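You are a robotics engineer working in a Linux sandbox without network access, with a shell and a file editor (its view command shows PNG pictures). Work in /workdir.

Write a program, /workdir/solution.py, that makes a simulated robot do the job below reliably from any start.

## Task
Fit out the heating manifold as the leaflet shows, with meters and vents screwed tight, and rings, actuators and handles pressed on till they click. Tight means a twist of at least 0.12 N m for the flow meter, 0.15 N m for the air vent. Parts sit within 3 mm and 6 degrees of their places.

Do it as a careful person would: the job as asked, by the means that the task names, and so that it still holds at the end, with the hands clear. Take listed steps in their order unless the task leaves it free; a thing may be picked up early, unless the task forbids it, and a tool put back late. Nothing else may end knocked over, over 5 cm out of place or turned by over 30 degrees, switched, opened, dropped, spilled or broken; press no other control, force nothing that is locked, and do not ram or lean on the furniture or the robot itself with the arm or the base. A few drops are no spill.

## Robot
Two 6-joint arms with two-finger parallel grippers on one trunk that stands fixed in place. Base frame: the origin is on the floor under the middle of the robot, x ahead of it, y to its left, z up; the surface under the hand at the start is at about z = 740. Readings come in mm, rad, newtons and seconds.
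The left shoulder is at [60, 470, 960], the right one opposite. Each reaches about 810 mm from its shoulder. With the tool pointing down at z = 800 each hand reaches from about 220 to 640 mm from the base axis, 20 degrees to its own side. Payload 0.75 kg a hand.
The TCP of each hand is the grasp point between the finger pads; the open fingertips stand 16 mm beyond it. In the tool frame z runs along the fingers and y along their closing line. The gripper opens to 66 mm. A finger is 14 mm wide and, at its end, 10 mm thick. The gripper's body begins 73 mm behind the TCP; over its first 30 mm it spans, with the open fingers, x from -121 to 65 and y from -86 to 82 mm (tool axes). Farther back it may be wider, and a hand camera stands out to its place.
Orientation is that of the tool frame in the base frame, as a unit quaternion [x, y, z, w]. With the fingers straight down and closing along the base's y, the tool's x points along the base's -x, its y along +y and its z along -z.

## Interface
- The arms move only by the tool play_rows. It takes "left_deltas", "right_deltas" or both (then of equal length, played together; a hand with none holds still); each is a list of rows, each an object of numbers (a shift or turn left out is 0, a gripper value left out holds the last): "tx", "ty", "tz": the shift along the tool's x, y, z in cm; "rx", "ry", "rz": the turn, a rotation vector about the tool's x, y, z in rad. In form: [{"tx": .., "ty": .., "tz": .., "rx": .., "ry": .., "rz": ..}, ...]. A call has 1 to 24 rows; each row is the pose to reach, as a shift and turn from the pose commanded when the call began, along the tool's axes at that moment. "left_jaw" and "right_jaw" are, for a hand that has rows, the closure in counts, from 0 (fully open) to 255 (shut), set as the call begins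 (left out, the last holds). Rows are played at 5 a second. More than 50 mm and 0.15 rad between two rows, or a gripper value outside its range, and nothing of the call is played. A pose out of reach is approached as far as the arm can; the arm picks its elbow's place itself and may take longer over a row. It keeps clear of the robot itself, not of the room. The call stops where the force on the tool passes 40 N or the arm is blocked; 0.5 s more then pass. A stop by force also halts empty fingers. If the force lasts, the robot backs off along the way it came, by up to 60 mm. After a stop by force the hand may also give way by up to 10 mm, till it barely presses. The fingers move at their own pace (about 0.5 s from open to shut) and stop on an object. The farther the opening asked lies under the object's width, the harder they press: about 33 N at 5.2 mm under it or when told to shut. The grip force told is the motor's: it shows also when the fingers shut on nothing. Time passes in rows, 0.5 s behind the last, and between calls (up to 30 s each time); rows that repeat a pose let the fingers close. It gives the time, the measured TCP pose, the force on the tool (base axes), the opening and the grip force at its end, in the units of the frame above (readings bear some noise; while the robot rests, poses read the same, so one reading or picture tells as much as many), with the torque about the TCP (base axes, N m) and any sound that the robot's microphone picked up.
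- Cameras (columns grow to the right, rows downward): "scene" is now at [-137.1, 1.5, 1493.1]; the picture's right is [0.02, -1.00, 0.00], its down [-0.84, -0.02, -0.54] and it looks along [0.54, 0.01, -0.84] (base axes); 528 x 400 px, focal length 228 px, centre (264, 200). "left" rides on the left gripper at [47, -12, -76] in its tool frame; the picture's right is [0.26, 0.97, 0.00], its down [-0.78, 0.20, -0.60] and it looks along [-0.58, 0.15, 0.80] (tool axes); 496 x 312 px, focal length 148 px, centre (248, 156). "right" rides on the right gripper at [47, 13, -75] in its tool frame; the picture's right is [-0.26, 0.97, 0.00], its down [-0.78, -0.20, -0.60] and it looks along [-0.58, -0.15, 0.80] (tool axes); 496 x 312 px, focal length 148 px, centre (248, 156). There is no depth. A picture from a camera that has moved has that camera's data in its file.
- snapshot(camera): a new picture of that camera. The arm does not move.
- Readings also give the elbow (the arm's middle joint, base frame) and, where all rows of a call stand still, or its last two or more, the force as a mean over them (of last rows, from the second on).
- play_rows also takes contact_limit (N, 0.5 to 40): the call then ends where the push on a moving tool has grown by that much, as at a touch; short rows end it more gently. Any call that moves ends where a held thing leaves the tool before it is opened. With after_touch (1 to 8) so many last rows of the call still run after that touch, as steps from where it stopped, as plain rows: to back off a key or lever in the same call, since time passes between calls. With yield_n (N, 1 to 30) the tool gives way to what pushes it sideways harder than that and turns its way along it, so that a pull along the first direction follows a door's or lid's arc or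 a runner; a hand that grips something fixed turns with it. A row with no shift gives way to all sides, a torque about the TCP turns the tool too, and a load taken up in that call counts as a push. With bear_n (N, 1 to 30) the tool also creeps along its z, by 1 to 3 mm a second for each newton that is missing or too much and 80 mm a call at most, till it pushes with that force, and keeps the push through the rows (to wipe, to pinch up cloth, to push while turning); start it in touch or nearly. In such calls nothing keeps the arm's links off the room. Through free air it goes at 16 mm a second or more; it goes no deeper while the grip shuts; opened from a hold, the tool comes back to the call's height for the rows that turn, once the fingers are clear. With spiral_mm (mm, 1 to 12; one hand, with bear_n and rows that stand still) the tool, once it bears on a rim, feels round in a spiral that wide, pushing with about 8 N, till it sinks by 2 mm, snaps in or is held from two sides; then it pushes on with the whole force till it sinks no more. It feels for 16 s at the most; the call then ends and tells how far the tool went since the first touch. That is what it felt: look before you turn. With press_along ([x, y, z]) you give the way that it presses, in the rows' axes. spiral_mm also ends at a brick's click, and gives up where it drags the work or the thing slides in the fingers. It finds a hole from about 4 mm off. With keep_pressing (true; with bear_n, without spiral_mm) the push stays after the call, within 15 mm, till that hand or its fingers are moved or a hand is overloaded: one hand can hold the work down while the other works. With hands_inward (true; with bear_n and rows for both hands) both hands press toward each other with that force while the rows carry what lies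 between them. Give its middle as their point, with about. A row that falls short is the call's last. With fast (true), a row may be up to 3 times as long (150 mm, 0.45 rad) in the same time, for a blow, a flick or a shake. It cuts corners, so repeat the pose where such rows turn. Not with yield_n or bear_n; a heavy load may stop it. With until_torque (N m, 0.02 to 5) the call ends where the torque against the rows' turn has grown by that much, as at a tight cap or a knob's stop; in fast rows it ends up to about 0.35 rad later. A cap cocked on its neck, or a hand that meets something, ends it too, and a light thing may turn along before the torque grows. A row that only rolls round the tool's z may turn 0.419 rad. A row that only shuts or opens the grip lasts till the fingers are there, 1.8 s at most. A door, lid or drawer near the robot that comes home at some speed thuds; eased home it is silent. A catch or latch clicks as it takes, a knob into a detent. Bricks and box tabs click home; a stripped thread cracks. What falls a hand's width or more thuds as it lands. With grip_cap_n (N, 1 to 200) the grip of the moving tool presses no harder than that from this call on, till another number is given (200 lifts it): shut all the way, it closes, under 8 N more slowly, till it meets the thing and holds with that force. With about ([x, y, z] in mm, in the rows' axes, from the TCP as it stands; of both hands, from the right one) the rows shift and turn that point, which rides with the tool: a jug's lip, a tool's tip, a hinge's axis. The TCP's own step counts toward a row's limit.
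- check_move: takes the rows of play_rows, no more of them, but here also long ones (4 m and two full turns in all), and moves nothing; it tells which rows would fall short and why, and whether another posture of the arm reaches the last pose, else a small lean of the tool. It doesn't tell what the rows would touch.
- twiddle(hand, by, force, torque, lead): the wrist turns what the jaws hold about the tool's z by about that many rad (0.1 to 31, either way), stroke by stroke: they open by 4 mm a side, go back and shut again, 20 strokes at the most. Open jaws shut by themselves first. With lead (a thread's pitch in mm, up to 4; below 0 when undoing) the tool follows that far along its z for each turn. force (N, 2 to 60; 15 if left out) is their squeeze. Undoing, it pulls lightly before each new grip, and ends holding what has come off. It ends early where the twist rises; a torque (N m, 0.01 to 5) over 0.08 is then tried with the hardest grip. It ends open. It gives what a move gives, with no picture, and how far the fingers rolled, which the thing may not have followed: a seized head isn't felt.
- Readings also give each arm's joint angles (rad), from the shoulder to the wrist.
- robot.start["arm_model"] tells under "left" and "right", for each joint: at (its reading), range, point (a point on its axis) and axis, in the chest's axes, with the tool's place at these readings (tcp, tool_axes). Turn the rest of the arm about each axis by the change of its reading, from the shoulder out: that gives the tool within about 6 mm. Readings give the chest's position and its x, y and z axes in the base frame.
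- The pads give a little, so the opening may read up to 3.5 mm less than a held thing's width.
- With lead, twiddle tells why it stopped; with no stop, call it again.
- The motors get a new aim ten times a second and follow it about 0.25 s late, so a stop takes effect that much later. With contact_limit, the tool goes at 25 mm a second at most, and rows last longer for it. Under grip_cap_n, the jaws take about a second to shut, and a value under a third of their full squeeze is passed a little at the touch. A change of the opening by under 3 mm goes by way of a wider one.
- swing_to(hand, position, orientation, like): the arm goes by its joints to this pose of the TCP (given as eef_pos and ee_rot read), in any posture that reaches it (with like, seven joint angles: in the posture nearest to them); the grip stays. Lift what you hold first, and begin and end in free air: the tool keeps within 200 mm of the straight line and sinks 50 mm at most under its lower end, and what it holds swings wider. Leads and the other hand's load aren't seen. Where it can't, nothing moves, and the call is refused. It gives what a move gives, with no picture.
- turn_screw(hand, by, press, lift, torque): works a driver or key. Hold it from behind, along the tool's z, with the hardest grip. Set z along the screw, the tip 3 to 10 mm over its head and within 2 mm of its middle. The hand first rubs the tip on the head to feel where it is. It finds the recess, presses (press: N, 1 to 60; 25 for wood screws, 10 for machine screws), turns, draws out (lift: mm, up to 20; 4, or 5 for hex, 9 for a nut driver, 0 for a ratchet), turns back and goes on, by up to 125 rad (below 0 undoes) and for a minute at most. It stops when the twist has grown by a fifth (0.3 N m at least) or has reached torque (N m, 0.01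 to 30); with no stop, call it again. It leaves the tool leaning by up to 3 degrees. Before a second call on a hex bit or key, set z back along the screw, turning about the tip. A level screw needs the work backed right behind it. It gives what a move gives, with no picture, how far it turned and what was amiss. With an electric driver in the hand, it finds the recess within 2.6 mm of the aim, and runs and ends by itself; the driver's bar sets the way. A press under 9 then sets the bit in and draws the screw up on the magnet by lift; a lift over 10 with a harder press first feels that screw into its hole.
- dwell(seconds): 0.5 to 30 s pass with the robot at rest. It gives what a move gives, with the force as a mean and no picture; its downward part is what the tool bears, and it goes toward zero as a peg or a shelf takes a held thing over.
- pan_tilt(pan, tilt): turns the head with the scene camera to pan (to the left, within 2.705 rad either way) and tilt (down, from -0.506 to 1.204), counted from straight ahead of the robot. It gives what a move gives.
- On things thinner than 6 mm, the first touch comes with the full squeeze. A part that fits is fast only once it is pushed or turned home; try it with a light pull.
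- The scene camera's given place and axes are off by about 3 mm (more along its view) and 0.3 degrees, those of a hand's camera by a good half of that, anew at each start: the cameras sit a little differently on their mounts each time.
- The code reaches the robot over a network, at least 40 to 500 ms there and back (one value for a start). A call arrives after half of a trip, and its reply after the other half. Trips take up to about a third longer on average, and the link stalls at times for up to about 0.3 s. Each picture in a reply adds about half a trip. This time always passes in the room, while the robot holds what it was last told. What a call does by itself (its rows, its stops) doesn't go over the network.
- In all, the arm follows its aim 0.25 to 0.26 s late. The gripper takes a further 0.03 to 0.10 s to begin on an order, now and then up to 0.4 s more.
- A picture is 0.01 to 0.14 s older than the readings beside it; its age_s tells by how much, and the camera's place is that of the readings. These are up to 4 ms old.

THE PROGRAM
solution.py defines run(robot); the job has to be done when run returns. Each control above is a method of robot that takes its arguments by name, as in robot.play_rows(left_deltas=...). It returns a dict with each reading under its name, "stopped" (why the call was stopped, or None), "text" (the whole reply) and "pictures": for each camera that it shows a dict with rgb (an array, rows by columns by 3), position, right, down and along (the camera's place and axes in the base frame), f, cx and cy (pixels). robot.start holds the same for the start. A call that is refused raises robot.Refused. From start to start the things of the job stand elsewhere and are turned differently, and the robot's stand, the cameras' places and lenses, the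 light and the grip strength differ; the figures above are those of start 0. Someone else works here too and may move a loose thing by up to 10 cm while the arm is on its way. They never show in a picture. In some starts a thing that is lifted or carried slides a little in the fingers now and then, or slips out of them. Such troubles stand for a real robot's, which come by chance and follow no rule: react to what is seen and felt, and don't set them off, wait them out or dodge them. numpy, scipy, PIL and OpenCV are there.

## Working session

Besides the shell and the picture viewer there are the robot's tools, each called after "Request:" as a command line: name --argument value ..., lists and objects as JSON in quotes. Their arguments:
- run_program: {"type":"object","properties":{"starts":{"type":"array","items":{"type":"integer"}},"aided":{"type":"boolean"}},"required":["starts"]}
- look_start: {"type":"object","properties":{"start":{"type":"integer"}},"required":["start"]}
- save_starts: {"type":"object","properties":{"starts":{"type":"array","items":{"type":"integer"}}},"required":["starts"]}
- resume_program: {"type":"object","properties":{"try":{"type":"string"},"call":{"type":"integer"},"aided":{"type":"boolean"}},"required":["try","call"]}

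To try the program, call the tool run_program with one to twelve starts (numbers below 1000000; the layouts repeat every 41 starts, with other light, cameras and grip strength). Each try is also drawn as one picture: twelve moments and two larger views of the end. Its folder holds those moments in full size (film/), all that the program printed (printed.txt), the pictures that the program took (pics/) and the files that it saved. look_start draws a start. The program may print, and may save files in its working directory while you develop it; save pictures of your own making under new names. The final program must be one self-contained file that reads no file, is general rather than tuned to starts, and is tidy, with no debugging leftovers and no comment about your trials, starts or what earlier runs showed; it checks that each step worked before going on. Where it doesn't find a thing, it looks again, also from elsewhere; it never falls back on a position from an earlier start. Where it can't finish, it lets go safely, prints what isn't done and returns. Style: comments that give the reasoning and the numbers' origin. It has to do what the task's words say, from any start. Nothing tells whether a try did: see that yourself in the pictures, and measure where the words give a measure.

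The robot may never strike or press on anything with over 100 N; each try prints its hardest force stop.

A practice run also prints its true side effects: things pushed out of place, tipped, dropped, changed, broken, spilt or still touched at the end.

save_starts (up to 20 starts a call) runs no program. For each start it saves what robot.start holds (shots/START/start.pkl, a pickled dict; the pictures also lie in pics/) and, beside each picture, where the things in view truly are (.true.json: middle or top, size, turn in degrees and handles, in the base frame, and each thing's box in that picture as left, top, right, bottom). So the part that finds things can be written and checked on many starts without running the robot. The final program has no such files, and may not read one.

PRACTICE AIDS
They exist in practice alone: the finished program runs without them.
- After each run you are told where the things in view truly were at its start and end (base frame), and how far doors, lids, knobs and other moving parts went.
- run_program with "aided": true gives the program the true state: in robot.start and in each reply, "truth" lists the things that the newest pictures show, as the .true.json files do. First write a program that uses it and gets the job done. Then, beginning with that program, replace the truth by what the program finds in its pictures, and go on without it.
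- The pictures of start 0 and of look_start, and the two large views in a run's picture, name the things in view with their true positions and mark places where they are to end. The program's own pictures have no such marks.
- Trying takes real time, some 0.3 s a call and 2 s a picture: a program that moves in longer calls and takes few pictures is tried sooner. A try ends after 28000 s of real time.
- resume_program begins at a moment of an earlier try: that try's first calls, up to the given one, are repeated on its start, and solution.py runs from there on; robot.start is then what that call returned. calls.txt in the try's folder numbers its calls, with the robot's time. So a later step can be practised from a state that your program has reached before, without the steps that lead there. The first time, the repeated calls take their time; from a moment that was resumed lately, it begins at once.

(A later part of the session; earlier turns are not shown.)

```bash
cd /workdir; ls ml ml/set | head -80 | tr '\n' ' '; cat ml/ref.py; cat v/tplan.txt
```

```text
ml: D.pkl F.pkl chain.sh common.py d1.log d1.pkl det.py diag.py f1.log f1.pkl fine.py g1.log g2.log gen.py masks.pkl net.py prof.py render.py set show.py t1.log train_old.py w1.pkl  ml/set: S100.bin S100.pkl S101.bin S101.pkl S102.bin S102.pkl S103.bin S103.pkl S104.bin S104.pkl S105.bin S105.pkl S106.bin S106.pkl S107.bin S107.pkl S108.bin S108.pkl S109.bin S109.pkl S110.bin S110.pkl S111.bin S111.pkl S112.bin S112.pkl S113.bin S113.pkl S114.bin S114.pkl S115.bin S115.pkl S116.bin S116.pkl S117.bin S117.pkl S118.bin S118.pkl S119.bin S119.pkl S120.bin S120.pkl S121.bin S121.pkl S122.bin S122.pkl S123.bin S123.pkl S124.bin S124.pkl S125.bin S125.pkl cat: ml/ref.py: No such file or directory
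```

```bash
cd /workdir; cat v/tplan.txt | tail -40; ps aux | grep python | head; wc -l src/*.py; ls; ls ml runs | head -120
```

```text
agent     7311  0.0  0.0   7696  3284 ?        S    22:05   0:00 timeout 570 python tplan.py 121 103 107 118 101 110 111 114 115 117 120 122 124 125
agent     7354  0.0  0.0   4320  2668 ?        S    22:07   0:00 grep python
   109 src/a_base.py
   299 src/b_arm.py
   107 src/c_calib.py
   127 src/d_kit.py
   147 src/e_net.py
   317 src/f_scene.py
   366 src/g_plan.py
   444 src/h_work.py
   174 src/i_job.py
  2090 total
F0.pkl
G0.pkl
__pycache__
collect.py
data
dataA.py
dev.py
devrun.py
ex.py
fixes.py
gauge.py
ml
mont.py
old
pics
plans.pkl
runlib.py
runs
shots
solution.py
src
src_v1
start0
stats.py
t10.py
t11.py
t12.py
t13.py
t14.py
t15.py
t16.py
t17.py
t18.py
t19.py
t30.py
t31.py
t32.py
t33.py
t34.py
t35.py
t36.py
t37.py
t4.py
t40.py
t41.py
t42.py
t43.py
t44.py
t5.py
t6.py
t7.py
t8.py
t9.py
tplan.py
v
vis.py
ml:
D.pkl
F.pkl
chain.sh
common.py
d1.log
d1.pkl
det.py
diag.py
f1.log
f1.pkl
fine.py
g1.log
g2.log
gen.py
masks.pkl
net.py
prof.py
render.py
set
show.py
t1.log
train_old.py
w1.pkl

runs:
004_start0
005_start0
005_start1
005_start2
006_start0
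006_start10
006_start11
007_start0
008_start0
009_start0
010_start0
011_start0
012_start0
013_start0
014_start0
015_start0
016_start0
017_start0
018_start100
018_start101
018_start102
018_start103
018_start104
018_start105
019_start106
019_start107
019_start108
019_start109
019_start110
019_start111
019_start112
019_start113
019_start114
019_start115
019_start116
019_start117
020_start118
020_start119
020_start120
020_start121
020_start122
020_start123
020_start124
020_start125
021_start0
022_start0
023_start0
024_start104
025_start104
025_start107
025_start108
025_start110
025_start118
025_start120
025_start124
025_start125
026_start101
026_start103
026_start107
026_start121
```

```bash
cd /workdir; cat src/a_base.py src/d_kit.py src/e_net.py
```

```text
import base64
import itertools
import zlib

import cv2
import numpy as np
from scipy.optimize import least_squares
from scipy.spatial.transform import Rotation

# Lengths are in mm, angles in rad, forces in N, all in the base frame.
TABLE_Z = 740.0
EX, EY, EZ = np.eye(3)
DEG = np.pi / 180


class Trouble(Exception):
    """A step did not work out; whoever catches this looks again and tries anew."""


def note(*words):
    """Reports progress."""
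    print(*words)


# ---------------------------------------------------------------- geometry

def unit(v):
    v = np.asarray(v, float)
    return v / np.maximum(np.linalg.norm(v, axis=-1, keepdims=True), 1e-12)


def norm(v):
    return np.linalg.norm(v, axis=-1)


def turn(rotvec):
    """Rotation matrices from rotation vectors."""
    return Rotation.from_rotvec(rotvec).as_matrix()


def rotvec(matrix):
    return Rotation.from_matrix(matrix).as_rotvec()


def angle(a, b):
    """The angle between two directions."""
    return np.arctan2(norm(np.cross(a, b)), np.sum(np.multiply(a, b), -1))


def swing(a, b):
    """The least rotation that takes direction a to direction b."""
    axis = np.cross(a, b)
    return turn(unit(axis if norm(axis) > 1e-9 else square_to(a)) * angle(a, b))


def square_to(a):
    """Some direction at right angles to a."""
    return unit(np.cross(a, EX if abs(a[0]) < 0.7 else EY))


def heading(azimuth):
    return np.stack([np.cos(azimuth), np.sin(azimuth), np.zeros_like(azimuth)], -1)


def pose(position=0.0, rotation=np.eye(3)):
    """4 x 4 poses from positions and rotation matrices; either may be a stack."""
    position, rotation = np.asarray(position, float), np.asarray(rotation)
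    t = np.zeros(np.broadcast_shapes(position.shape[:-1], rotation.shape[:-2]) + (4, 4))
    t[..., :3, :3], t[..., :3, 3], t[..., 3, 3] = rotation, position, 1
    return t


def inverse(t):
    back = np.swapaxes(t[..., :3, :3], -1, -2)
    return pose(-(back @ t[..., :3, 3:])[..., 0], back)


def apply(t, points):
    return np.asarray(points) @ np.swapaxes(t[..., :3, :3], -1, -2) + t[..., None, :3, 3]


def shifted(t, shift):
    return pose(t[..., :3, 3] + shift, t[..., :3, :3])


def tool_pose(position, along, closing):
    """The pose of a tool whose fingers point along one direction and close along the other."""
    z, y = np.broadcast_arrays(unit(along), closing)
    x = unit(np.cross(y, z))
    return pose(position, np.stack([x, np.cross(z, x), z], -1))


def pointing_down(position, yaw=0.0, lean=(0.0, 0.0)):
    """Fingers down, the hand's camera looking toward yaw; lean tips the fingers toward x and y."""
    t = tool_pose(position, -EZ, heading(yaw + np.pi / 2))
    return pose(position, turn([lean[1], -lean[0], 0]) @ t[:3, :3])


def between(a, b, fractions):
    """Poses on the straight way from pose a to pose b."""
    s = np.asarray(fractions, float)[:, None]
    return pose(a[:3, 3] + s * (b[:3, 3] - a[:3, 3]),
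                a[:3, :3] @ turn(s * rotvec(a[:3, :3].T @ b[:3, :3])))


def apart(a, b):
    """Distance and angle between poses."""
    trace = np.sum(a[..., :3, :3] * b[..., :3, :3], (-1, -2))
    return norm(a[..., :3, 3] - b[..., :3, 3]), np.arccos(np.clip((trace - 1) / 2, -1, 1))
from c_calib import *  # DEV

# ---------------------------------------------------------------- the kit's shapes
#
# All sizes were measured in the hand cameras' pictures. A solid is the 32 corners of a prism.

def post(radius, low, high, at=(0.0, 0.0)):
    """An upright cylinder."""
    rim = radius * heading(np.arange(16) * np.pi / 8) + [*at, 0]
    return np.vstack([rim + low * EZ, rim + high * EZ])


def block(xs, ys, zs):
    """A box between two x, two y and two z."""
    return np.tile([[x, y, z] for x in xs for y in ys for z in zs], (4, 1)).astype(float)


class Kind:
    """A kind of loose part. Its frame sits at its middle, z from foot to top, y along a handle's wings.

    stack: its sections as (radius, from, to), measured from the foot; for a handle, half its
    thickness and half its span take the radius' place.
    holds: heights above the foot at which the fingers may take it, the best first.
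    rests: tilts (degrees) at which it stays on a table, each with how little use that is for fitting it.
    """

    def __init__(self, index, name, stack, holds, rests):
        self.index, self.name, self.holds, self.rests = index, name, holds, rests
        self.winged = len(stack[0]) == 4
        self.length = max(section[-1] for section in stack)
        self.stack = np.array(stack, float)
        self.stack[:, -2:] -= self.length / 2
        self.solids = np.array([block((-s[0], s[0]), (-s[1], s[1]), s[2:]) if self.winged else post(*s)
                                for s in self.stack])
        self.points = np.unique(self.solids.reshape(-1, 3), axis=0)
        self.radius = norm(self.points[:, :2]).max()
        steps = 2 if self.winged else 36
        self.symmetries = pose(np.zeros(3), turn(np.arange(steps)[:, None] * 2 * np.pi / steps * EZ))

    def lowest(self, rotation):
        """How far its lowest point lies under its middle."""
        return -(rotation[..., 2, :] @ self.points.T).min(-1)

    def contains(self, points, margin):
        """Which points, given in its frame, lie in it or within a margin of it."""
        x, y, z = np.asarray(points).T
        return np.any([(np.maximum(abs(x) - s[0], abs(y) - s[1]) if self.winged else np.hypot(x, y) - s[0]) < margin
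                       for s in self.stack] & (z > self.stack[:, -2:-1] - margin) & (z < self.stack[:, -1:] + margin), 0)


HANDLE_STACK = [(6.5, 7.5, 0, 17), (4, 26, 7, 21)]
METER = Kind(0, "flow meter", [(9.5, 0, 13.5), (13, 13.5, 21), (9.75, 21, 36), (7, 36, 72)], (48, 56, 66, 30, 17, 3), {0: 0, 95: 2})
RING = Kind(1, "lock ring", [(14.5, 0, 13)], (6.5, 9), {0: 0})
INSERT = Kind(2, "valve insert", [(9.3, 0, 13.5), (11.4, 13.5, 23), (5, 23, 31)], (17, 20), {0: 0, 81: 2})
ACTUATOR = Kind(3, "actuator", [(19.5, 0, 52.5)], (36, 24), {0: 0, 90: 2, 180: 4})
VENT = Kind(4, "air vent", [(7.75, 0, 12.5), (11, 12.5, 21), (15.2, 21, 59), (4.25, 59, 67)], (40, 52, 27), {0: 0.3, 87: 2})
THERMOMETER = Kind(5, "thermometer", [(4.25, 0, 21.5), (19, 21.5, 34)], (27, 30, 9), {0: 0.8, 56: 0.8, 90: 2, 180: 4})
BLUE_HANDLE = Kind(6, "blue handle", HANDLE_STACK, (12, 8, 16), {0: 0, 90: 2, 180: 4})
RED_HANDLE = Kind(7, "red handle", HANDLE_STACK, (12, 8, 16), {0: 0, 90: 2, 180: 4})
CAP = Kind(8, "inlet cap", [(19, 0, 20)], (10, 13), {0: 0, 90: 0.5, 180: 4})
KINDS = [METER, RING, INSERT, ACTUATOR, VENT, THERMOMETER, BLUE_HANDLE, RED_HANDLE, CAP]

# What else the nets know, numbered on from the kinds: the tops of the manifold's ports, wells and
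# stems, its two ends, the board's sleeves, small packs, and a foot corner of a standing leaflet.
PORT, WELL, STEM, INLET, PLUG, SLEEVE, PACK, CORNER = range(9, 17)
CLASSES = 17

# The manifold's frame lies on the table under the middle ports. x runs along the bars, away from
# the inlets; the blue bar lies at y = -48 and z = 60, the red one at y = 48 and z = 80.
BLUE_BAR, RED_BAR = BARS = np.array([[0, -48.0, 60], [0, 48.0, 80]])
LOOPS = (50, 0, -50)

# Each bar's features as (class, place along the bar, top above its axis, radius).
BAR_FEATURES = ([(PORT, x, 34, 14.5) for x in LOOPS] + [(PORT, 100, 34, 12), (WELL, -100, 42, 9),
                (STEM, -153, 41, 4), (INLET, -194, 0, 0), (PLUG, 127, 0, 0)])
MANIFOLD_MARKS = [(mark, bar + [x, 0, top]) for bar in BARS for mark, x, top, _ in BAR_FEATURES]
MANIFOLD_SOLIDS = np.array(
    [post(radius, 0, bar[2] + top, (x, bar[1])) for bar in BARS for _, x, top, radius in BAR_FEATURES if radius]
    + [post(9, 0, bar[2] + 32, (-153, bar[1])) for bar in BARS]
    + [block(xs, bar[1] + np.array([-r, r]), (0, bar[2] + r)) for bar in BARS
       for xs, r in (((-194, -177), 16.5), ((-177, 130), 21))]
    + [block((x - 14, x + 14), (-96, 96), (0, 7)) for x in (-85, 85)])

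# The kit's board has its frame on the table under its middle. Sleeves as (x, y, radius, top).
BOARD_HALF = np.array([132.5, 170.0])
BOARD_HEIGHT = 14.0
SLEEVES = ([(x, y, 13.5, 30) for x in (36, -32) for y in (134, 76.5, 19)]
           + [(104, y, 12, 30) for y in (-76, -139.5)] + [(36, y, 8.5, 37) for y in (-55, -129)])
BOARD_MARKS = [(SLEEVE, pose([x, y, top])) for x, y, _, top in SLEEVES]
BOARD_SOLIDS = np.array([block(*np.outer(BOARD_HALF, [-1, 1]), (0, BOARD_HEIGHT))]
                        + [post(radius, 0, top, (x, y)) for x, y, radius, top in SLEEVES])

# A leaflet is a tent card, 420 wide, 193 deep and 265 high: here a stair that encloses it, with x
# along its foot from a corner and y toward its back.
LEAFLET_SOLIDS = np.array([block((-5, 425), (96.5 * z / 265 - 14, 200), (0, z + 8)) for z in np.linspace(20, 265, 13)])


class Seat:
    """A part's place on the manifold.

    middle: where the part's middle ends up. entry: the length over which it slides in a close fit.
    guide: the length before that over which it passes loosely over something.
    thread: the last part of the entry, which is covered by screwing. torque: what counts as tight.
    """

    def __init__(self, kind, bar, along, height, entry, guide=0.0, clicks=False, thread=0.0, torque=0.0):
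        self.kind, self.entry, self.guide = kind, entry, guide
        self.clicks, self.thread, self.torque = clicks, thread, torque
        self.name = "%s on the %s bar at %d" % (kind.name, "red" if bar[1] > 0 else "blue", along)
        self.middle = bar + [along, 0, height]
        # Caps point out of the inlets; the others stand upright, handles in line with their bar.
        self.local = pose(self.middle, turn(-np.pi / 2 * EY if kind is CAP else np.pi / 2 * EZ))
        self.filled = False      # a part sits here
        self.done = False        # ... and is known to be home, clicked in or screwed tight
        self.turned = 0.0        # how far it has been screwed in


def leaflet_steps():
    """The seats in the leaflet's order."""
    return ([Seat(METER, RED_BAR, x, 56, 14, thread=5, torque=0.12) for x in LOOPS]
            + [Seat(RING, RED_BAR, x, 48, 14.5, guide=36, clicks=True) for x in LOOPS]
            + [Seat(INSERT, BLUE_BAR, x, 36, 13.5) for x in LOOPS]
            + [Seat(ACTUATOR, BLUE_BAR, x, 52, 9, guide=17, clicks=True) for x in LOOPS]
            + [Seat(VENT, bar, 100, 54, 13.5, thread=4, torque=0.15) for bar in BARS[::-1]]
            + [Seat(THERMOMETER, bar, -100, 38, 21) for bar in BARS[::-1]]
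            + [Seat(kind, bar, -153, 41, 10.5, clicks=True) for kind, bar in zip((BLUE_HANDLE, RED_HANDLE), BARS)]
            + [Seat(CAP, bar, -187.5, 0, 16.5) for bar in BARS[::-1]])
from d_kit import *  # DEV

# ---------------------------------------------------------------- finding things in a picture
#
# Two small convolutional nets, trained on pictures of the kit, do the seeing: the finder proposes
# where things are, and the refiner corrects a guessed pose from a cut-out around it.

class Net:
    """A layer (weights, biases) folds square cells into one; (weights, biases, weights) is a residual block."""

    def __init__(self, layers):
        self.layers = layers

    def __call__(self, pictures, conditions):
        x = pictures.astype(np.float32) * np.float32(4 / 255) - np.float32(1.8)
        for weights, biases, *back in self.layers:
            count, rows, columns, depth = x.shape
            side = round((len(weights) / depth) ** 0.5)
            if back:
                padded = np.pad(x, ((0, 0), (side // 2,) * 2, (side // 2,) * 2, (0, 0)))
                cells = np.lib.stride_tricks.sliding_window_view(padded, (side, side), (1, 2)).transpose(0, 1, 2, 4, 5, 3)
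            else:
                cells = x.reshape(count, rows // side, side, columns // side, side, depth).swapaxes(2, 3)
            y = (cells.reshape(-1, len(weights)) @ weights).reshape(*cells.shape[:3], -1)
            y += (conditions.astype(np.float32) @ biases)[:, None, None]
            x = x + (np.maximum(y, 0).reshape(-1, y.shape[3]) @ back[0]).reshape(x.shape) if back else y
        return x


def chart_rays(points, distance):
    """Rays (in the chart's axes) through points of a stereographic chart, given in pixels from its middle.

    This projection keeps shapes, so a part looks alike anywhere in the wide picture; things at
    the given distance get one pixel a millimetre.
    """
    p = points / (2 * distance)
    stretch = 1 + p[..., :1] ** 2 + p[..., 1:] ** 2
    return np.concatenate([2 * p, 2 - stretch], -1) / stretch


def chart(view, axes, distance, points):
    """The picture redrawn at these points of a chart about the ray axes[:, 2]."""
    rays = chart_rays(points, np.float32(distance)) @ (axes.T @ view.camera[:3, :3]).astype(np.float32)
    source = rays[..., :2] / np.maximum(rays[..., 2:], 0.05) * np.float32(view.f) + view.centre.astype(np.float32)
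    return cv2.remap(view.rgb, source, None, cv2.INTER_LINEAR)


def pixel_grid(corner, size):
    return np.dstack(np.meshgrid(*(np.arange(n, dtype=np.float32) + np.float32(c) for c, n in zip(corner, size))))


def is_winged(mark):
    return (mark == BLUE_HANDLE.index) | (mark == RED_HANDLE.index)


class Sighting:
    """A pose of a thing of class mark. weight and axis_weight are the inverse covariances of middle and axis."""

    def __init__(self, mark, middle, axis=EZ, wing=EY, spread=10.0, axis_spread=1.0):
        self.mark, self.middle, self.axis, self.wing = mark, middle, axis, wing
        self.weight, self.axis_weight = np.eye(3) / spread ** 2, np.eye(3) / axis_spread ** 2
        self.seen = 0.0          # how sure the refiner is that the thing is there
        self.blur = 0.0          # how unsure it is of the pose, for choosing between two readings


class Eyes:
    # Pixels a millimetre in the refiner's cut-out, so that each class about fills it.
    ZOOM = np.array([0.76, 1.6, 1.5, 0.88, 0.8, 1.15, 1.02, 1.02, 1.25, 1.3, 1.5, 1.5, 1.0, 1.0, 1.3, 0.6, 0.7])
    CUT_OUT = pixel_grid((-31.5, -31.5), (64, 64))

    def __init__(self):
        self.finder, self.refiner = map(Net, unpack_nets())

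    def propose(self, view):
        """Rough poses of whatever the picture shows within 55 degrees of straight down."""
        axes, distance = np.diag([1.0, -1.0, -1.0]), 1.1 * (view.eye[2] - TABLE_Z - 35)
        rays = view.rays(pixel_grid((0, 0), np.array(view.rgb.shape[1::-1]) // 8 + 1) * 8).reshape(-1, 3) @ axes
        rays = rays[rays[:, 2] > np.cos(55 * DEG)]
        if len(rays) < 100:
            return []
        points = 2 * distance * rays[:, :2] / (1 + rays[:, 2:])
        points = pixel_grid(points.min(0), (np.ptp(points, axis=0) // 8 + 2) * 8)
        out = self.finder(chart(view, axes, distance, points)[None], np.ones((1, 1)))[0]
        # For each cell of 8 x 8 pixels and each class: evidence, shift, scale, axis, doubled wing angle.
        out = out.reshape(*out.shape[:2], CLASSES, 9)
        evidence = np.ascontiguousarray(out[..., 0])
        found = []
        for row, column, mark in np.argwhere((evidence > -1.5) & (evidence == cv2.dilate(evidence, np.ones((3, 3))))):
            o = out[row, column, mark].astype(float)
            ray = chart_rays(points[8 * row, 8 * column] + 3.5 + 8 * o[1:3], distance)
            local, half = axes @ swing(EZ, ray), np.arctan2(o[8], o[7]) / 2
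            wing, sight = local @ heading(half), axes @ ray
            found.append(Sighting(mark, view.eye + sight * distance * 2 / (1 + ray[2]) * np.exp(-o[3] / 5),
                                  unit(local @ o[4:7]), unit(wing - sight * wing[2] / sight[2])))
        return found

    def refine(self, view, guesses, rounds=2):
        """Corrected sightings, one for each guess."""
        for _ in range(rounds):
            guesses = [better for first in range(0, len(guesses), 8) for better in self.correct(view, guesses[first:first + 8])]
        return guesses

    def correct(self, view, guesses):
        """One round. Each cut-out is turned so that the guessed axis points up, and is also read mirrored."""
        pictures, conditions, charts = [], [], []
        for guess in guesses:
            ray, distance, mark = unit(guess.middle - view.eye), norm(guess.middle - view.eye), guess.mark
            axis = -guess.axis if mark == RING.index and guess.axis @ ray > 0 else guess.axis
            down = unit((np.cross(ray, guess.wing) if is_winged(mark) else ray * (axis @ ray) - axis) + 1e-6 * square_to(ray))
            down = -down if down @ axis > 0 else down
            axes = np.column_stack([np.cross(down, ray), down, ray])
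            picture = chart(view, axes, distance * self.ZOOM[mark], self.CUT_OUT)
            a, w = axis @ axes, guess.wing @ axes * is_winged(mark)
            w = -w if w[0] < 0 else w
            for mirror in (1, -1):
                condition = np.zeros(3 * CLASSES + 4)
                condition[mark:3 * CLASSES:CLASSES] = 1, a[1], a[2]
                condition[-4:] = mirror * a[0], w[0], mirror * w[2], 100 / distance - 0.6
                pictures.append(picture[:, ::mirror])
                conditions.append(condition)
            charts.append((axes, distance, a, w))
        out = self.refiner(np.array(pictures), np.array(conditions)).reshape(len(guesses), 2, -1).astype(float)
        # Outputs: evidence, shift (in 4 pixels), log range (in 1/12), change of axis and of wing
        # (in 1/4), and the log spreads of shift, range, axis across the ray and axis along it.
        out[:, 1, [1, 4, 8, 9]] *= -1
        better = []
        for guess, (axes, distance, a, w), o in zip(guesses, charts, out.mean(1)):
            zoom, mark = self.ZOOM[guess.mark], guess.mark
            distance_now = distance * np.exp(np.clip(o[3] / 12, -0.3, 0.3))
            s = Sighting(mark, view.eye + axes @ chart_rays(4 * o[1:3], distance * zoom) * distance_now, guess.axis)
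            if not PORT <= mark <= PACK:
                s.axis = unit(axes @ (a + o[4:7] / 4))
            if is_winged(mark):
                s.wing = unit(axes @ (w + o[7:10] / 4))
            # The calibration leaves 0.3 mm and 0.15 degrees, on top of what the net expects of itself.
            spread = np.exp(np.clip(o[10:] - 1.5, -5, 2))
            across = np.hypot(3 * spread[0] / zoom, 0.3 + 0.0025 * distance)
            s.weight = axes / np.array([across, across, distance * np.hypot(spread[1] / 9, 0.012)]) ** 2 @ axes.T
            s.axis_weight = axes / np.hypot(spread[[2, 2, 3]] / 4, 0.02) ** 2 @ axes.T
            s.seen, s.blur = 1 / (1 + np.exp(-np.clip(o[0], -20, 20))), o[10:].sum()
            better.append(s)
        return better


def unpack_nets():  # DEV
    import pickle, os  # DEV
    return [pickle.load(open('/workdir/ml/' + n, 'rb')) for n in os.environ.get('NETS', 'D.pkl,F.pkl').split(',')]  # DEV
```

```bash
cd /workdir; cat src/f_scene.py
```

```text
from e_net import *  # DEV

# ---------------------------------------------------------------- what is where

def misfit(difference, weight):
    """Squared length of a difference, in spreads."""
    return difference @ weight @ difference


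def loosened(weight, spread):
    return np.linalg.inv(np.linalg.inv(weight) + spread ** 2 * np.eye(3))


def robust_mean(values, weights, start):
    """The weighted mean of vectors near start, and its weight; those some spreads off count little."""
    mean = start
    for _ in range(4):
        shares = [weight / (1 + misfit(value - mean, weight) / 8) for value, weight in zip(values, weights)]
        mean = np.linalg.solve(sum(shares), sum(share @ value for share, value in zip(shares, values)))
    return mean, sum(shares)


class Thing(Sighting):
    """Something that has been sighted, with its pose from all its sightings."""

    def __init__(self, sighting, scene):
        super().__init__(sighting.mark, sighting.middle, sighting.axis, sighting.wing)
        self.kind = KINDS[self.mark] if self.mark < PORT else None
        self.scene, self.sightings, self.belief = scene, [], 0.0
        self.add(sighting)

    def add(self, sighting):
        self.sightings = sorted(self.sightings, key=lambda s: -np.trace(s.weight))[:11] + [sighting]
        self.belief = min(self.belief + sighting.seen, 4.0)
        self.middle, self.weight = robust_mean([s.middle for s in self.sightings], [s.weight for s in self.sightings], self.middle)
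        self.fuse_axes()
        if self.kind:
            self.rest()

    def fuse_axes(self):
        """One picture may show a part end for end, so this starts from the axis that most agree with."""
        def agreeing(axis, other):
            return -axis if self.kind is RING and axis @ other < 0 else axis

        def support(candidate):
            return sum(np.trace(s.axis_weight) ** 0.5 * np.exp(-(angle(agreeing(s.axis, candidate.axis), candidate.axis) / 0.35) ** 2)
                       for s in self.sightings)

        best = max(self.sightings, key=support)
        axis, self.axis_weight = robust_mean([agreeing(s.axis, best.axis) for s in self.sightings],
                                             [s.axis_weight for s in self.sightings], best.axis)
        self.axis = agreeing(unit(axis), EZ)
        if is_winged(self.mark):
            self.wing = np.linalg.eigh(sum(np.trace(s.weight) * np.outer(s.wing, s.wing) for s in self.sightings))[1][:, 2]

    def rest(self):
        """Sharpens the pose by what holds the part up: a picture tells height less well than the flat table does."""
        tilt = angle(self.axis, EZ) / DEG
        floors, level = self.scene.floors_at(self.middle, self.kind.radius + 2)
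        # Only these tilts are stable on level ground; in a sleeve or at an edge others are, too.
        nearest = min([0, 180] + list(self.kind.rests), key=lambda rest: abs(rest - tilt))
        if abs(nearest - tilt) < (12 if level else 4):
            self.axis = unit(self.axis * [1, 1, 0] + 1e-9 * EX) * np.sin(nearest * DEG) + EZ * np.cos(nearest * DEG)
        if is_winged(self.mark) and abs(self.wing[2]) < 0.12:
            self.wing = unit(self.wing * [1, 1, 0])
        covariance = np.linalg.inv(self.weight)
        gap = min((floor + self.kind.lowest(self.pose[:3, :3]) - self.middle[2] for floor in floors), key=abs)
        variance = covariance[2, 2] + (0.5 if level else 1.0) ** 2
        if abs(gap) < 1.5 + 2.5 * variance ** 0.5:
            self.middle = self.middle + covariance[2] * gap / variance
            self.weight = self.weight + np.outer(EZ, EZ) / (variance - covariance[2, 2])

    @property
    def pose(self):
        """A round part's y is taken level, as fingers can best close on it that way."""
        return tool_pose(self.middle, self.axis, self.wing if is_winged(self.mark) else np.cross(EZ, self.axis) + 1e-6 * EY)

    def doubt(self, spread=2.0, axis_spread=0.1):
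        """Boils the sightings down to one loose one, so that the next pictures decide."""
        self.sightings = [Sighting(self.mark, self.middle, self.axis, self.wing, spread, axis_spread)]
        self.weight = self.sightings[0].weight


class Fixture:
    """The manifold or the board: a known pattern of marks, standing on the table at some x, y and yaw."""

    def __init__(self):
        self.state, self.weight = None, None
        self.agreeing = 0      # marks that the last picture showed in their places
        self.missed = 0        # marks looked for in vain since it was last seen well

    @property
    def pose(self):
        return pose([*self.state[:2], TABLE_Z], turn(self.state[2] * EZ))

    def find(self, things, marks, least):
        """Tries every yaw with every thing as every mark of its class; keeps the pose that explains the most."""
        pairs = [(thing, local[:3, 3]) for thing in things for mark, local in marks
                 if thing.mark == mark and abs(thing.middle[2] - TABLE_Z - local[2, 3]) < 10]
        if len(pairs) < least:
            return False
        seen, local = np.array([t.middle[:2] for t, _ in pairs]), np.array([local for _, local in pairs])
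        worth = np.array([min(thing.belief, 3) for thing, _ in pairs])
        best = (0,)
        for yaw in np.arange(0, 360, 1.5) * DEG:
            origins = seen - (local @ turn(yaw * EZ).T)[:, :2]
            distances = norm(origins[:, None] - origins)
            scores = np.exp(-(distances / 5) ** 2) @ worth
            if scores.max() > best[0]:
                best = scores.max(), [*origins[scores.argmax()], yaw], distances[scores.argmax()] < 7
        if np.sum(best[2]) < least:
            return False
        self.state, self.weight, self.missed = np.array(best[1]), np.diag([0.01, 0.01, 100.0]), 0
        self.update([pair for pair, agrees in zip(pairs, best[2]) if agrees])
        return True

    def update(self, pairs):
        """Takes in (sighting, where that lies in the fixture's frame) pairs; returns how many agree."""
        before, weight, agreeing = self.state, self.weight, 0
        for _ in range(5):
            weight, pull, agreeing = self.weight.copy(), self.weight @ (before - self.state), 0
            for sighting, local in pairs:
                lever = self.pose[:3, :3] @ local
                miss = sighting.middle - self.pose[:3, 3] - lever
                slope = np.column_stack([EX, EY, np.cross(EZ, lever)])
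                off = misfit(miss, sighting.weight)
                share = slope.T @ sighting.weight / (1 + off / 6)
                weight, pull, agreeing = weight + share @ slope, pull + share @ miss, agreeing + (off < 20)
            self.state = self.state + np.linalg.solve(weight, pull)
        self.weight = weight
        return agreeing

    def doubt(self, spread):
        """It may have shifted by this much, and turned by as much at 150 mm from its middle."""
        self.weight = np.linalg.inv(np.linalg.inv(self.weight) + np.diag([spread, spread, spread / 150]) ** 2)


class Scene:
    """Keeps track of the manifold, the board, the loose parts and whatever else is in the way."""

    def __init__(self):
        self.eyes, self.seats = Eyes(), leaflet_steps()
        self.manifold, self.board = Fixture(), Fixture()
        self.things = []
        self.table_edge = 0.0      # x of the table's near edge
        self.located = False       # whether the manifold and the board have been found

    @property
    def lost(self):
        """Whether a few pictures in a row have failed to show the manifold or the board where it was."""
        return max(self.manifold.missed, self.board.missed) > 24

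    def parts(self, kind=None):
        """The loose parts, the surest first."""
        return sorted((t for t in self.things if t.kind and kind in (None, t.kind)), key=lambda t: -t.belief)

    def forget(self, thing):
        self.things = [t for t in self.things if t is not thing]

    def expect(self, kind, placed):
        """Notes a part that has just been set down."""
        sighting = Sighting(kind.index, placed[:3, 3], placed[:3, 2], placed[:3, 1], 2.0, 0.1)
        sighting.seen = 2.0
        self.things.append(Thing(sighting, self))

    def seat_pose(self, seat):
        return self.manifold.pose @ seat.local

    def seat_around(self, thing):
        """The open seat that a loose part has got into or onto, if any."""
        for seat in self.seats:
            x, y, out = apply(inverse(self.seat_pose(seat)), [thing.middle])[0]
            if seat.kind is thing.kind and not seat.filled and np.hypot(x, y) < 12 and -6 < out < seat.entry + seat.guide + 3:
                return seat
        return None

    def floors_at(self, point, radius):
        """The heights on which a part at this point may rest, and whether the ground there is level and bare."""
        if not self.located:
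            return (TABLE_Z, TABLE_Z + BOARD_HEIGHT), False
        local = apply(inverse(self.board.pose), [point])[0]
        outside = np.max(np.abs(local[:2]) - BOARD_HALF)
        floors = [TABLE_Z] * int(outside > -radius) + [TABLE_Z + BOARD_HEIGHT] * int(outside < 4)
        by_sleeve = any(np.hypot(local[0] - x, local[1] - y) < r + radius for x, y, r, _ in SLEEVES)
        return floors, len(floors) == 1 and not by_sleeve

    def in_work_area(self, points):
        """The kit's own stretch of the table: from 75 mm past the manifold to 230 mm past the board."""
        return ((apply(inverse(self.manifold.pose), points)[..., 0] < 205)
                & np.all(apply(inverse(self.board.pose), points)[..., :2] < [330, 400], -1))

    def plausible(self, sighting):
        """Whether a sighting can be what it is taken for, rather than a print on the leaflet or a fitted part."""
        height = sighting.middle[2] - TABLE_Z
        if sighting.seen < 0.5 or not -25 < height < 215:
            return False
        if not self.located or sighting.mark >= PORT:
            return True
        local = apply(inverse(self.manifold.pose), [sighting.middle])[0]
        on_manifold = abs(local[0] + 40) < 185 and abs(local[1]) < 80
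        if any(seat.filled and norm(local - seat.middle) < (22 if seat.kind.index == sighting.mark else 12) for seat in self.seats):
            return False
        return self.in_work_area([sighting.middle])[0] and (height < 75 or on_manifold)

    def manifold_marks(self):
        """The marks that are not covered, and the fitted parts that show well, as (class, pose in the manifold's frame)."""
        filled = [seat for seat in self.seats if seat.filled]
        marks = [(mark, pose(local, swing(EZ, EX) if mark in (INLET, PLUG) else np.eye(3))) for mark, local in MANIFOLD_MARKS
                 if all(norm((local - seat.middle)[:2]) > 10 for seat in filled)]
        return marks + [(seat.kind.index, seat.local) for seat in filled if seat.done and seat.kind not in (RING, INSERT)]

    def observe(self, view, search=True):
        """Takes in a picture. Without search, only the manifold is looked at."""
        if self.located:
            self.follow(view, self.manifold, self.manifold_marks())
            if search:
                self.follow(view, self.board, BOARD_MARKS)
        if not search:
            return
        expected = [t for t in self.things if view.shows(t.middle, 420) and (t.kind or t.mark >= PACK or not self.located)]
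        proposed = [p for p in self.eyes.propose(view) if not PORT <= p.mark <= SLEEVE or not self.located]
        for guess in proposed:
            if PORT <= guess.mark <= PACK:
                guess.axis = -EY if guess.mark in (INLET, PLUG) else EZ
        guesses = [s for s in self.eyes.refine(view, proposed + expected, 1) if s.seen > 0.1]
        sightings = []
        for s in sorted(self.eyes.refine(view, guesses, 2), key=lambda s: s.blur):
            ray = unit(s.middle - view.eye)
            held = view.load and norm(s.middle - (view.tool @ view.load.pose)[:3, 3]) < 35
            if self.plausible(s) and not held and not any(o.mark == s.mark and norm(np.cross(o.middle - s.middle, ray)) < 9 for o in sightings):
                sightings.append(s)
        unseen = list(expected)
        for s in sightings:
            offs = [misfit(s.middle - t.middle, np.linalg.inv(np.linalg.inv(s.weight) + np.linalg.inv(t.weight) + 2 * np.eye(3)))
                    if t.mark == s.mark else np.inf for t in self.things]
            if offs and min(offs) < 20:
                thing = self.things[np.argmin(offs)]
                thing.add(s)
                unseen = [t for t in unseen if t is not thing]
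            else:
                self.things.append(Thing(s, self))
        for thing in unseen:
            if not view.hides(thing.middle):
                # A close look from above counts most; from afar, other parts may be in the way.
                thing.belief -= np.interp(norm((thing.middle - view.eye) * [1.6, 1.6, 1]), [220, 480], [2.0, 0.3])
        self.tidy()

    def follow(self, view, fixture, marks):
        """Corrects a fixture's pose by those of its marks that the picture shows."""
        marks = [(mark, local, fixture.pose @ local) for mark, local in marks]
        marks = [m for m in marks if view.shows(m[2][:3, 3], 330) and not view.hides(m[2][:3, 3])]
        sightings = self.eyes.refine(view, [Sighting(mark, t[:3, 3], t[:3, 2], t[:3, 1]) for mark, _, t in marks])
        fixture.doubt(0.3)
        fixture.agreeing = fixture.update([(s, m[1][:3, 3]) for s, m in zip(sightings, marks) if s.seen > 0.6])
        fixture.missed = 0 if fixture.agreeing >= max(2, 0.4 * len(marks)) else fixture.missed + len(marks)

    def tidy(self):
        """Drops what is no longer believed in, and the less certain of two parts in one place."""
        kept = []
        for thing in sorted(self.things, key=lambda t: -t.belief):
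            if thing.belief > 0.2 and not any(norm(thing.middle - t.middle) < 10 and (t.mark == thing.mark or t.kind and thing.kind)
                                              for t in kept):
                kept.append(thing)
        self.things = kept

    def locate(self):
        """Finds the manifold and the board among the marks sighted so far."""
        self.located = self.manifold.find(self.things, self.manifold_marks(), 6) and self.board.find(self.things, BOARD_MARKS, 4)
        if self.located:
            for thing in self.things:
                thing.seen = 1.0
            self.things = [t for t in self.things if not PORT <= t.mark <= SLEEVE and self.plausible(t)]
            for thing in self.parts():
                thing.rest()
        return self.located

    def leaflets(self):
        """The poses of the standing leaflets, each at a foot corner."""
        corners = [t for t in self.things if t.mark == CORNER and t.belief > 1.5 and abs(t.axis[1]) > 0.8]
        poses = []
        for corner in corners:
            # A corner tells the foot's direction to some degrees only; the other corner, 420 mm on, tells it well.
            feet = [t.middle - corner.middle for t in corners]
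            foot = next((foot for foot in feet if abs(norm(foot) - 420) < 25 and foot @ corner.axis > 370),
                        corner.axis + np.sign(corner.axis[1]) * EY)
            along = unit(foot * [1, 1, 0])
            back = np.cross(EZ, along) * np.sign(np.cross(EZ, along)[0])
            poses.append(pose([*corner.middle[:2], TABLE_Z], np.column_stack([along, back, EZ])))
        if not any(self.in_work_area([corner.middle])[0] for corner in corners):
            # The kit's own was not made out: take it to stand right behind the manifold and the board.
            poses += [self.manifold.pose @ pose([x, 150, 0]) for x in (-470, -180)]
        return poses

    def solids(self, without=(), bare=None):
        """Everything that the hands must keep clear of, less some things and what the part on the seat bare will cover."""
        stand = [block((0, 195), (-900, 900), (0, 840)), block((0, 130), (-250, 250), (0, 1600))]
        if not self.located:
            # Nothing is known: anything may stand as high as the manifold, bare or fitted, and a leaflet behind it.
            return np.concatenate([stand, [block((0, 900), (-900, 900), (0, TABLE_Z + 135 + 40 * self.seats[0].filled))],
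                                   apply(pose([540, 900, TABLE_Z], turn(-np.pi / 2 * EZ)), LEAFLET_SOLIDS * [4.3, 1, 1])])
        manifold, board = self.manifold.pose, self.board.pose
        groups = [stand, apply(manifold, MANIFOLD_SOLIDS), apply(board, BOARD_SOLIDS),
                  # The neighbouring jobs on both sides.
                  apply(manifold, [block((205, 900), (-300, 500), (0, 130))]),
                  apply(board, [block((-300, 500), (400, 900), (0, 30)), block((225, 500), (400, 900), (0, 280))])]
        groups += [apply(self.seat_pose(seat), seat.kind.solids) for seat in self.seats if seat.filled]
        groups += [apply(leaflet, LEAFLET_SOLIDS) for leaflet in self.leaflets()]
        for thing in self.things:
            if thing.kind and thing not in without:
                groups.append(apply(thing.pose, thing.kind.solids))
            elif thing.mark == PACK and thing.belief > 1.5:
                groups.append([post(43, 0, TABLE_Z + 20, thing.middle[:2])])
        solids = np.concatenate(groups)
        if bare is None:
            return solids
        cover = np.abs(apply(bare.local, bare.kind.points) - bare.middle).max(0)[:2] + 1
        return solids[np.any(np.abs(apply(inverse(manifold), solids) - bare.middle)[..., :2] > cover, (1, 2))]
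```

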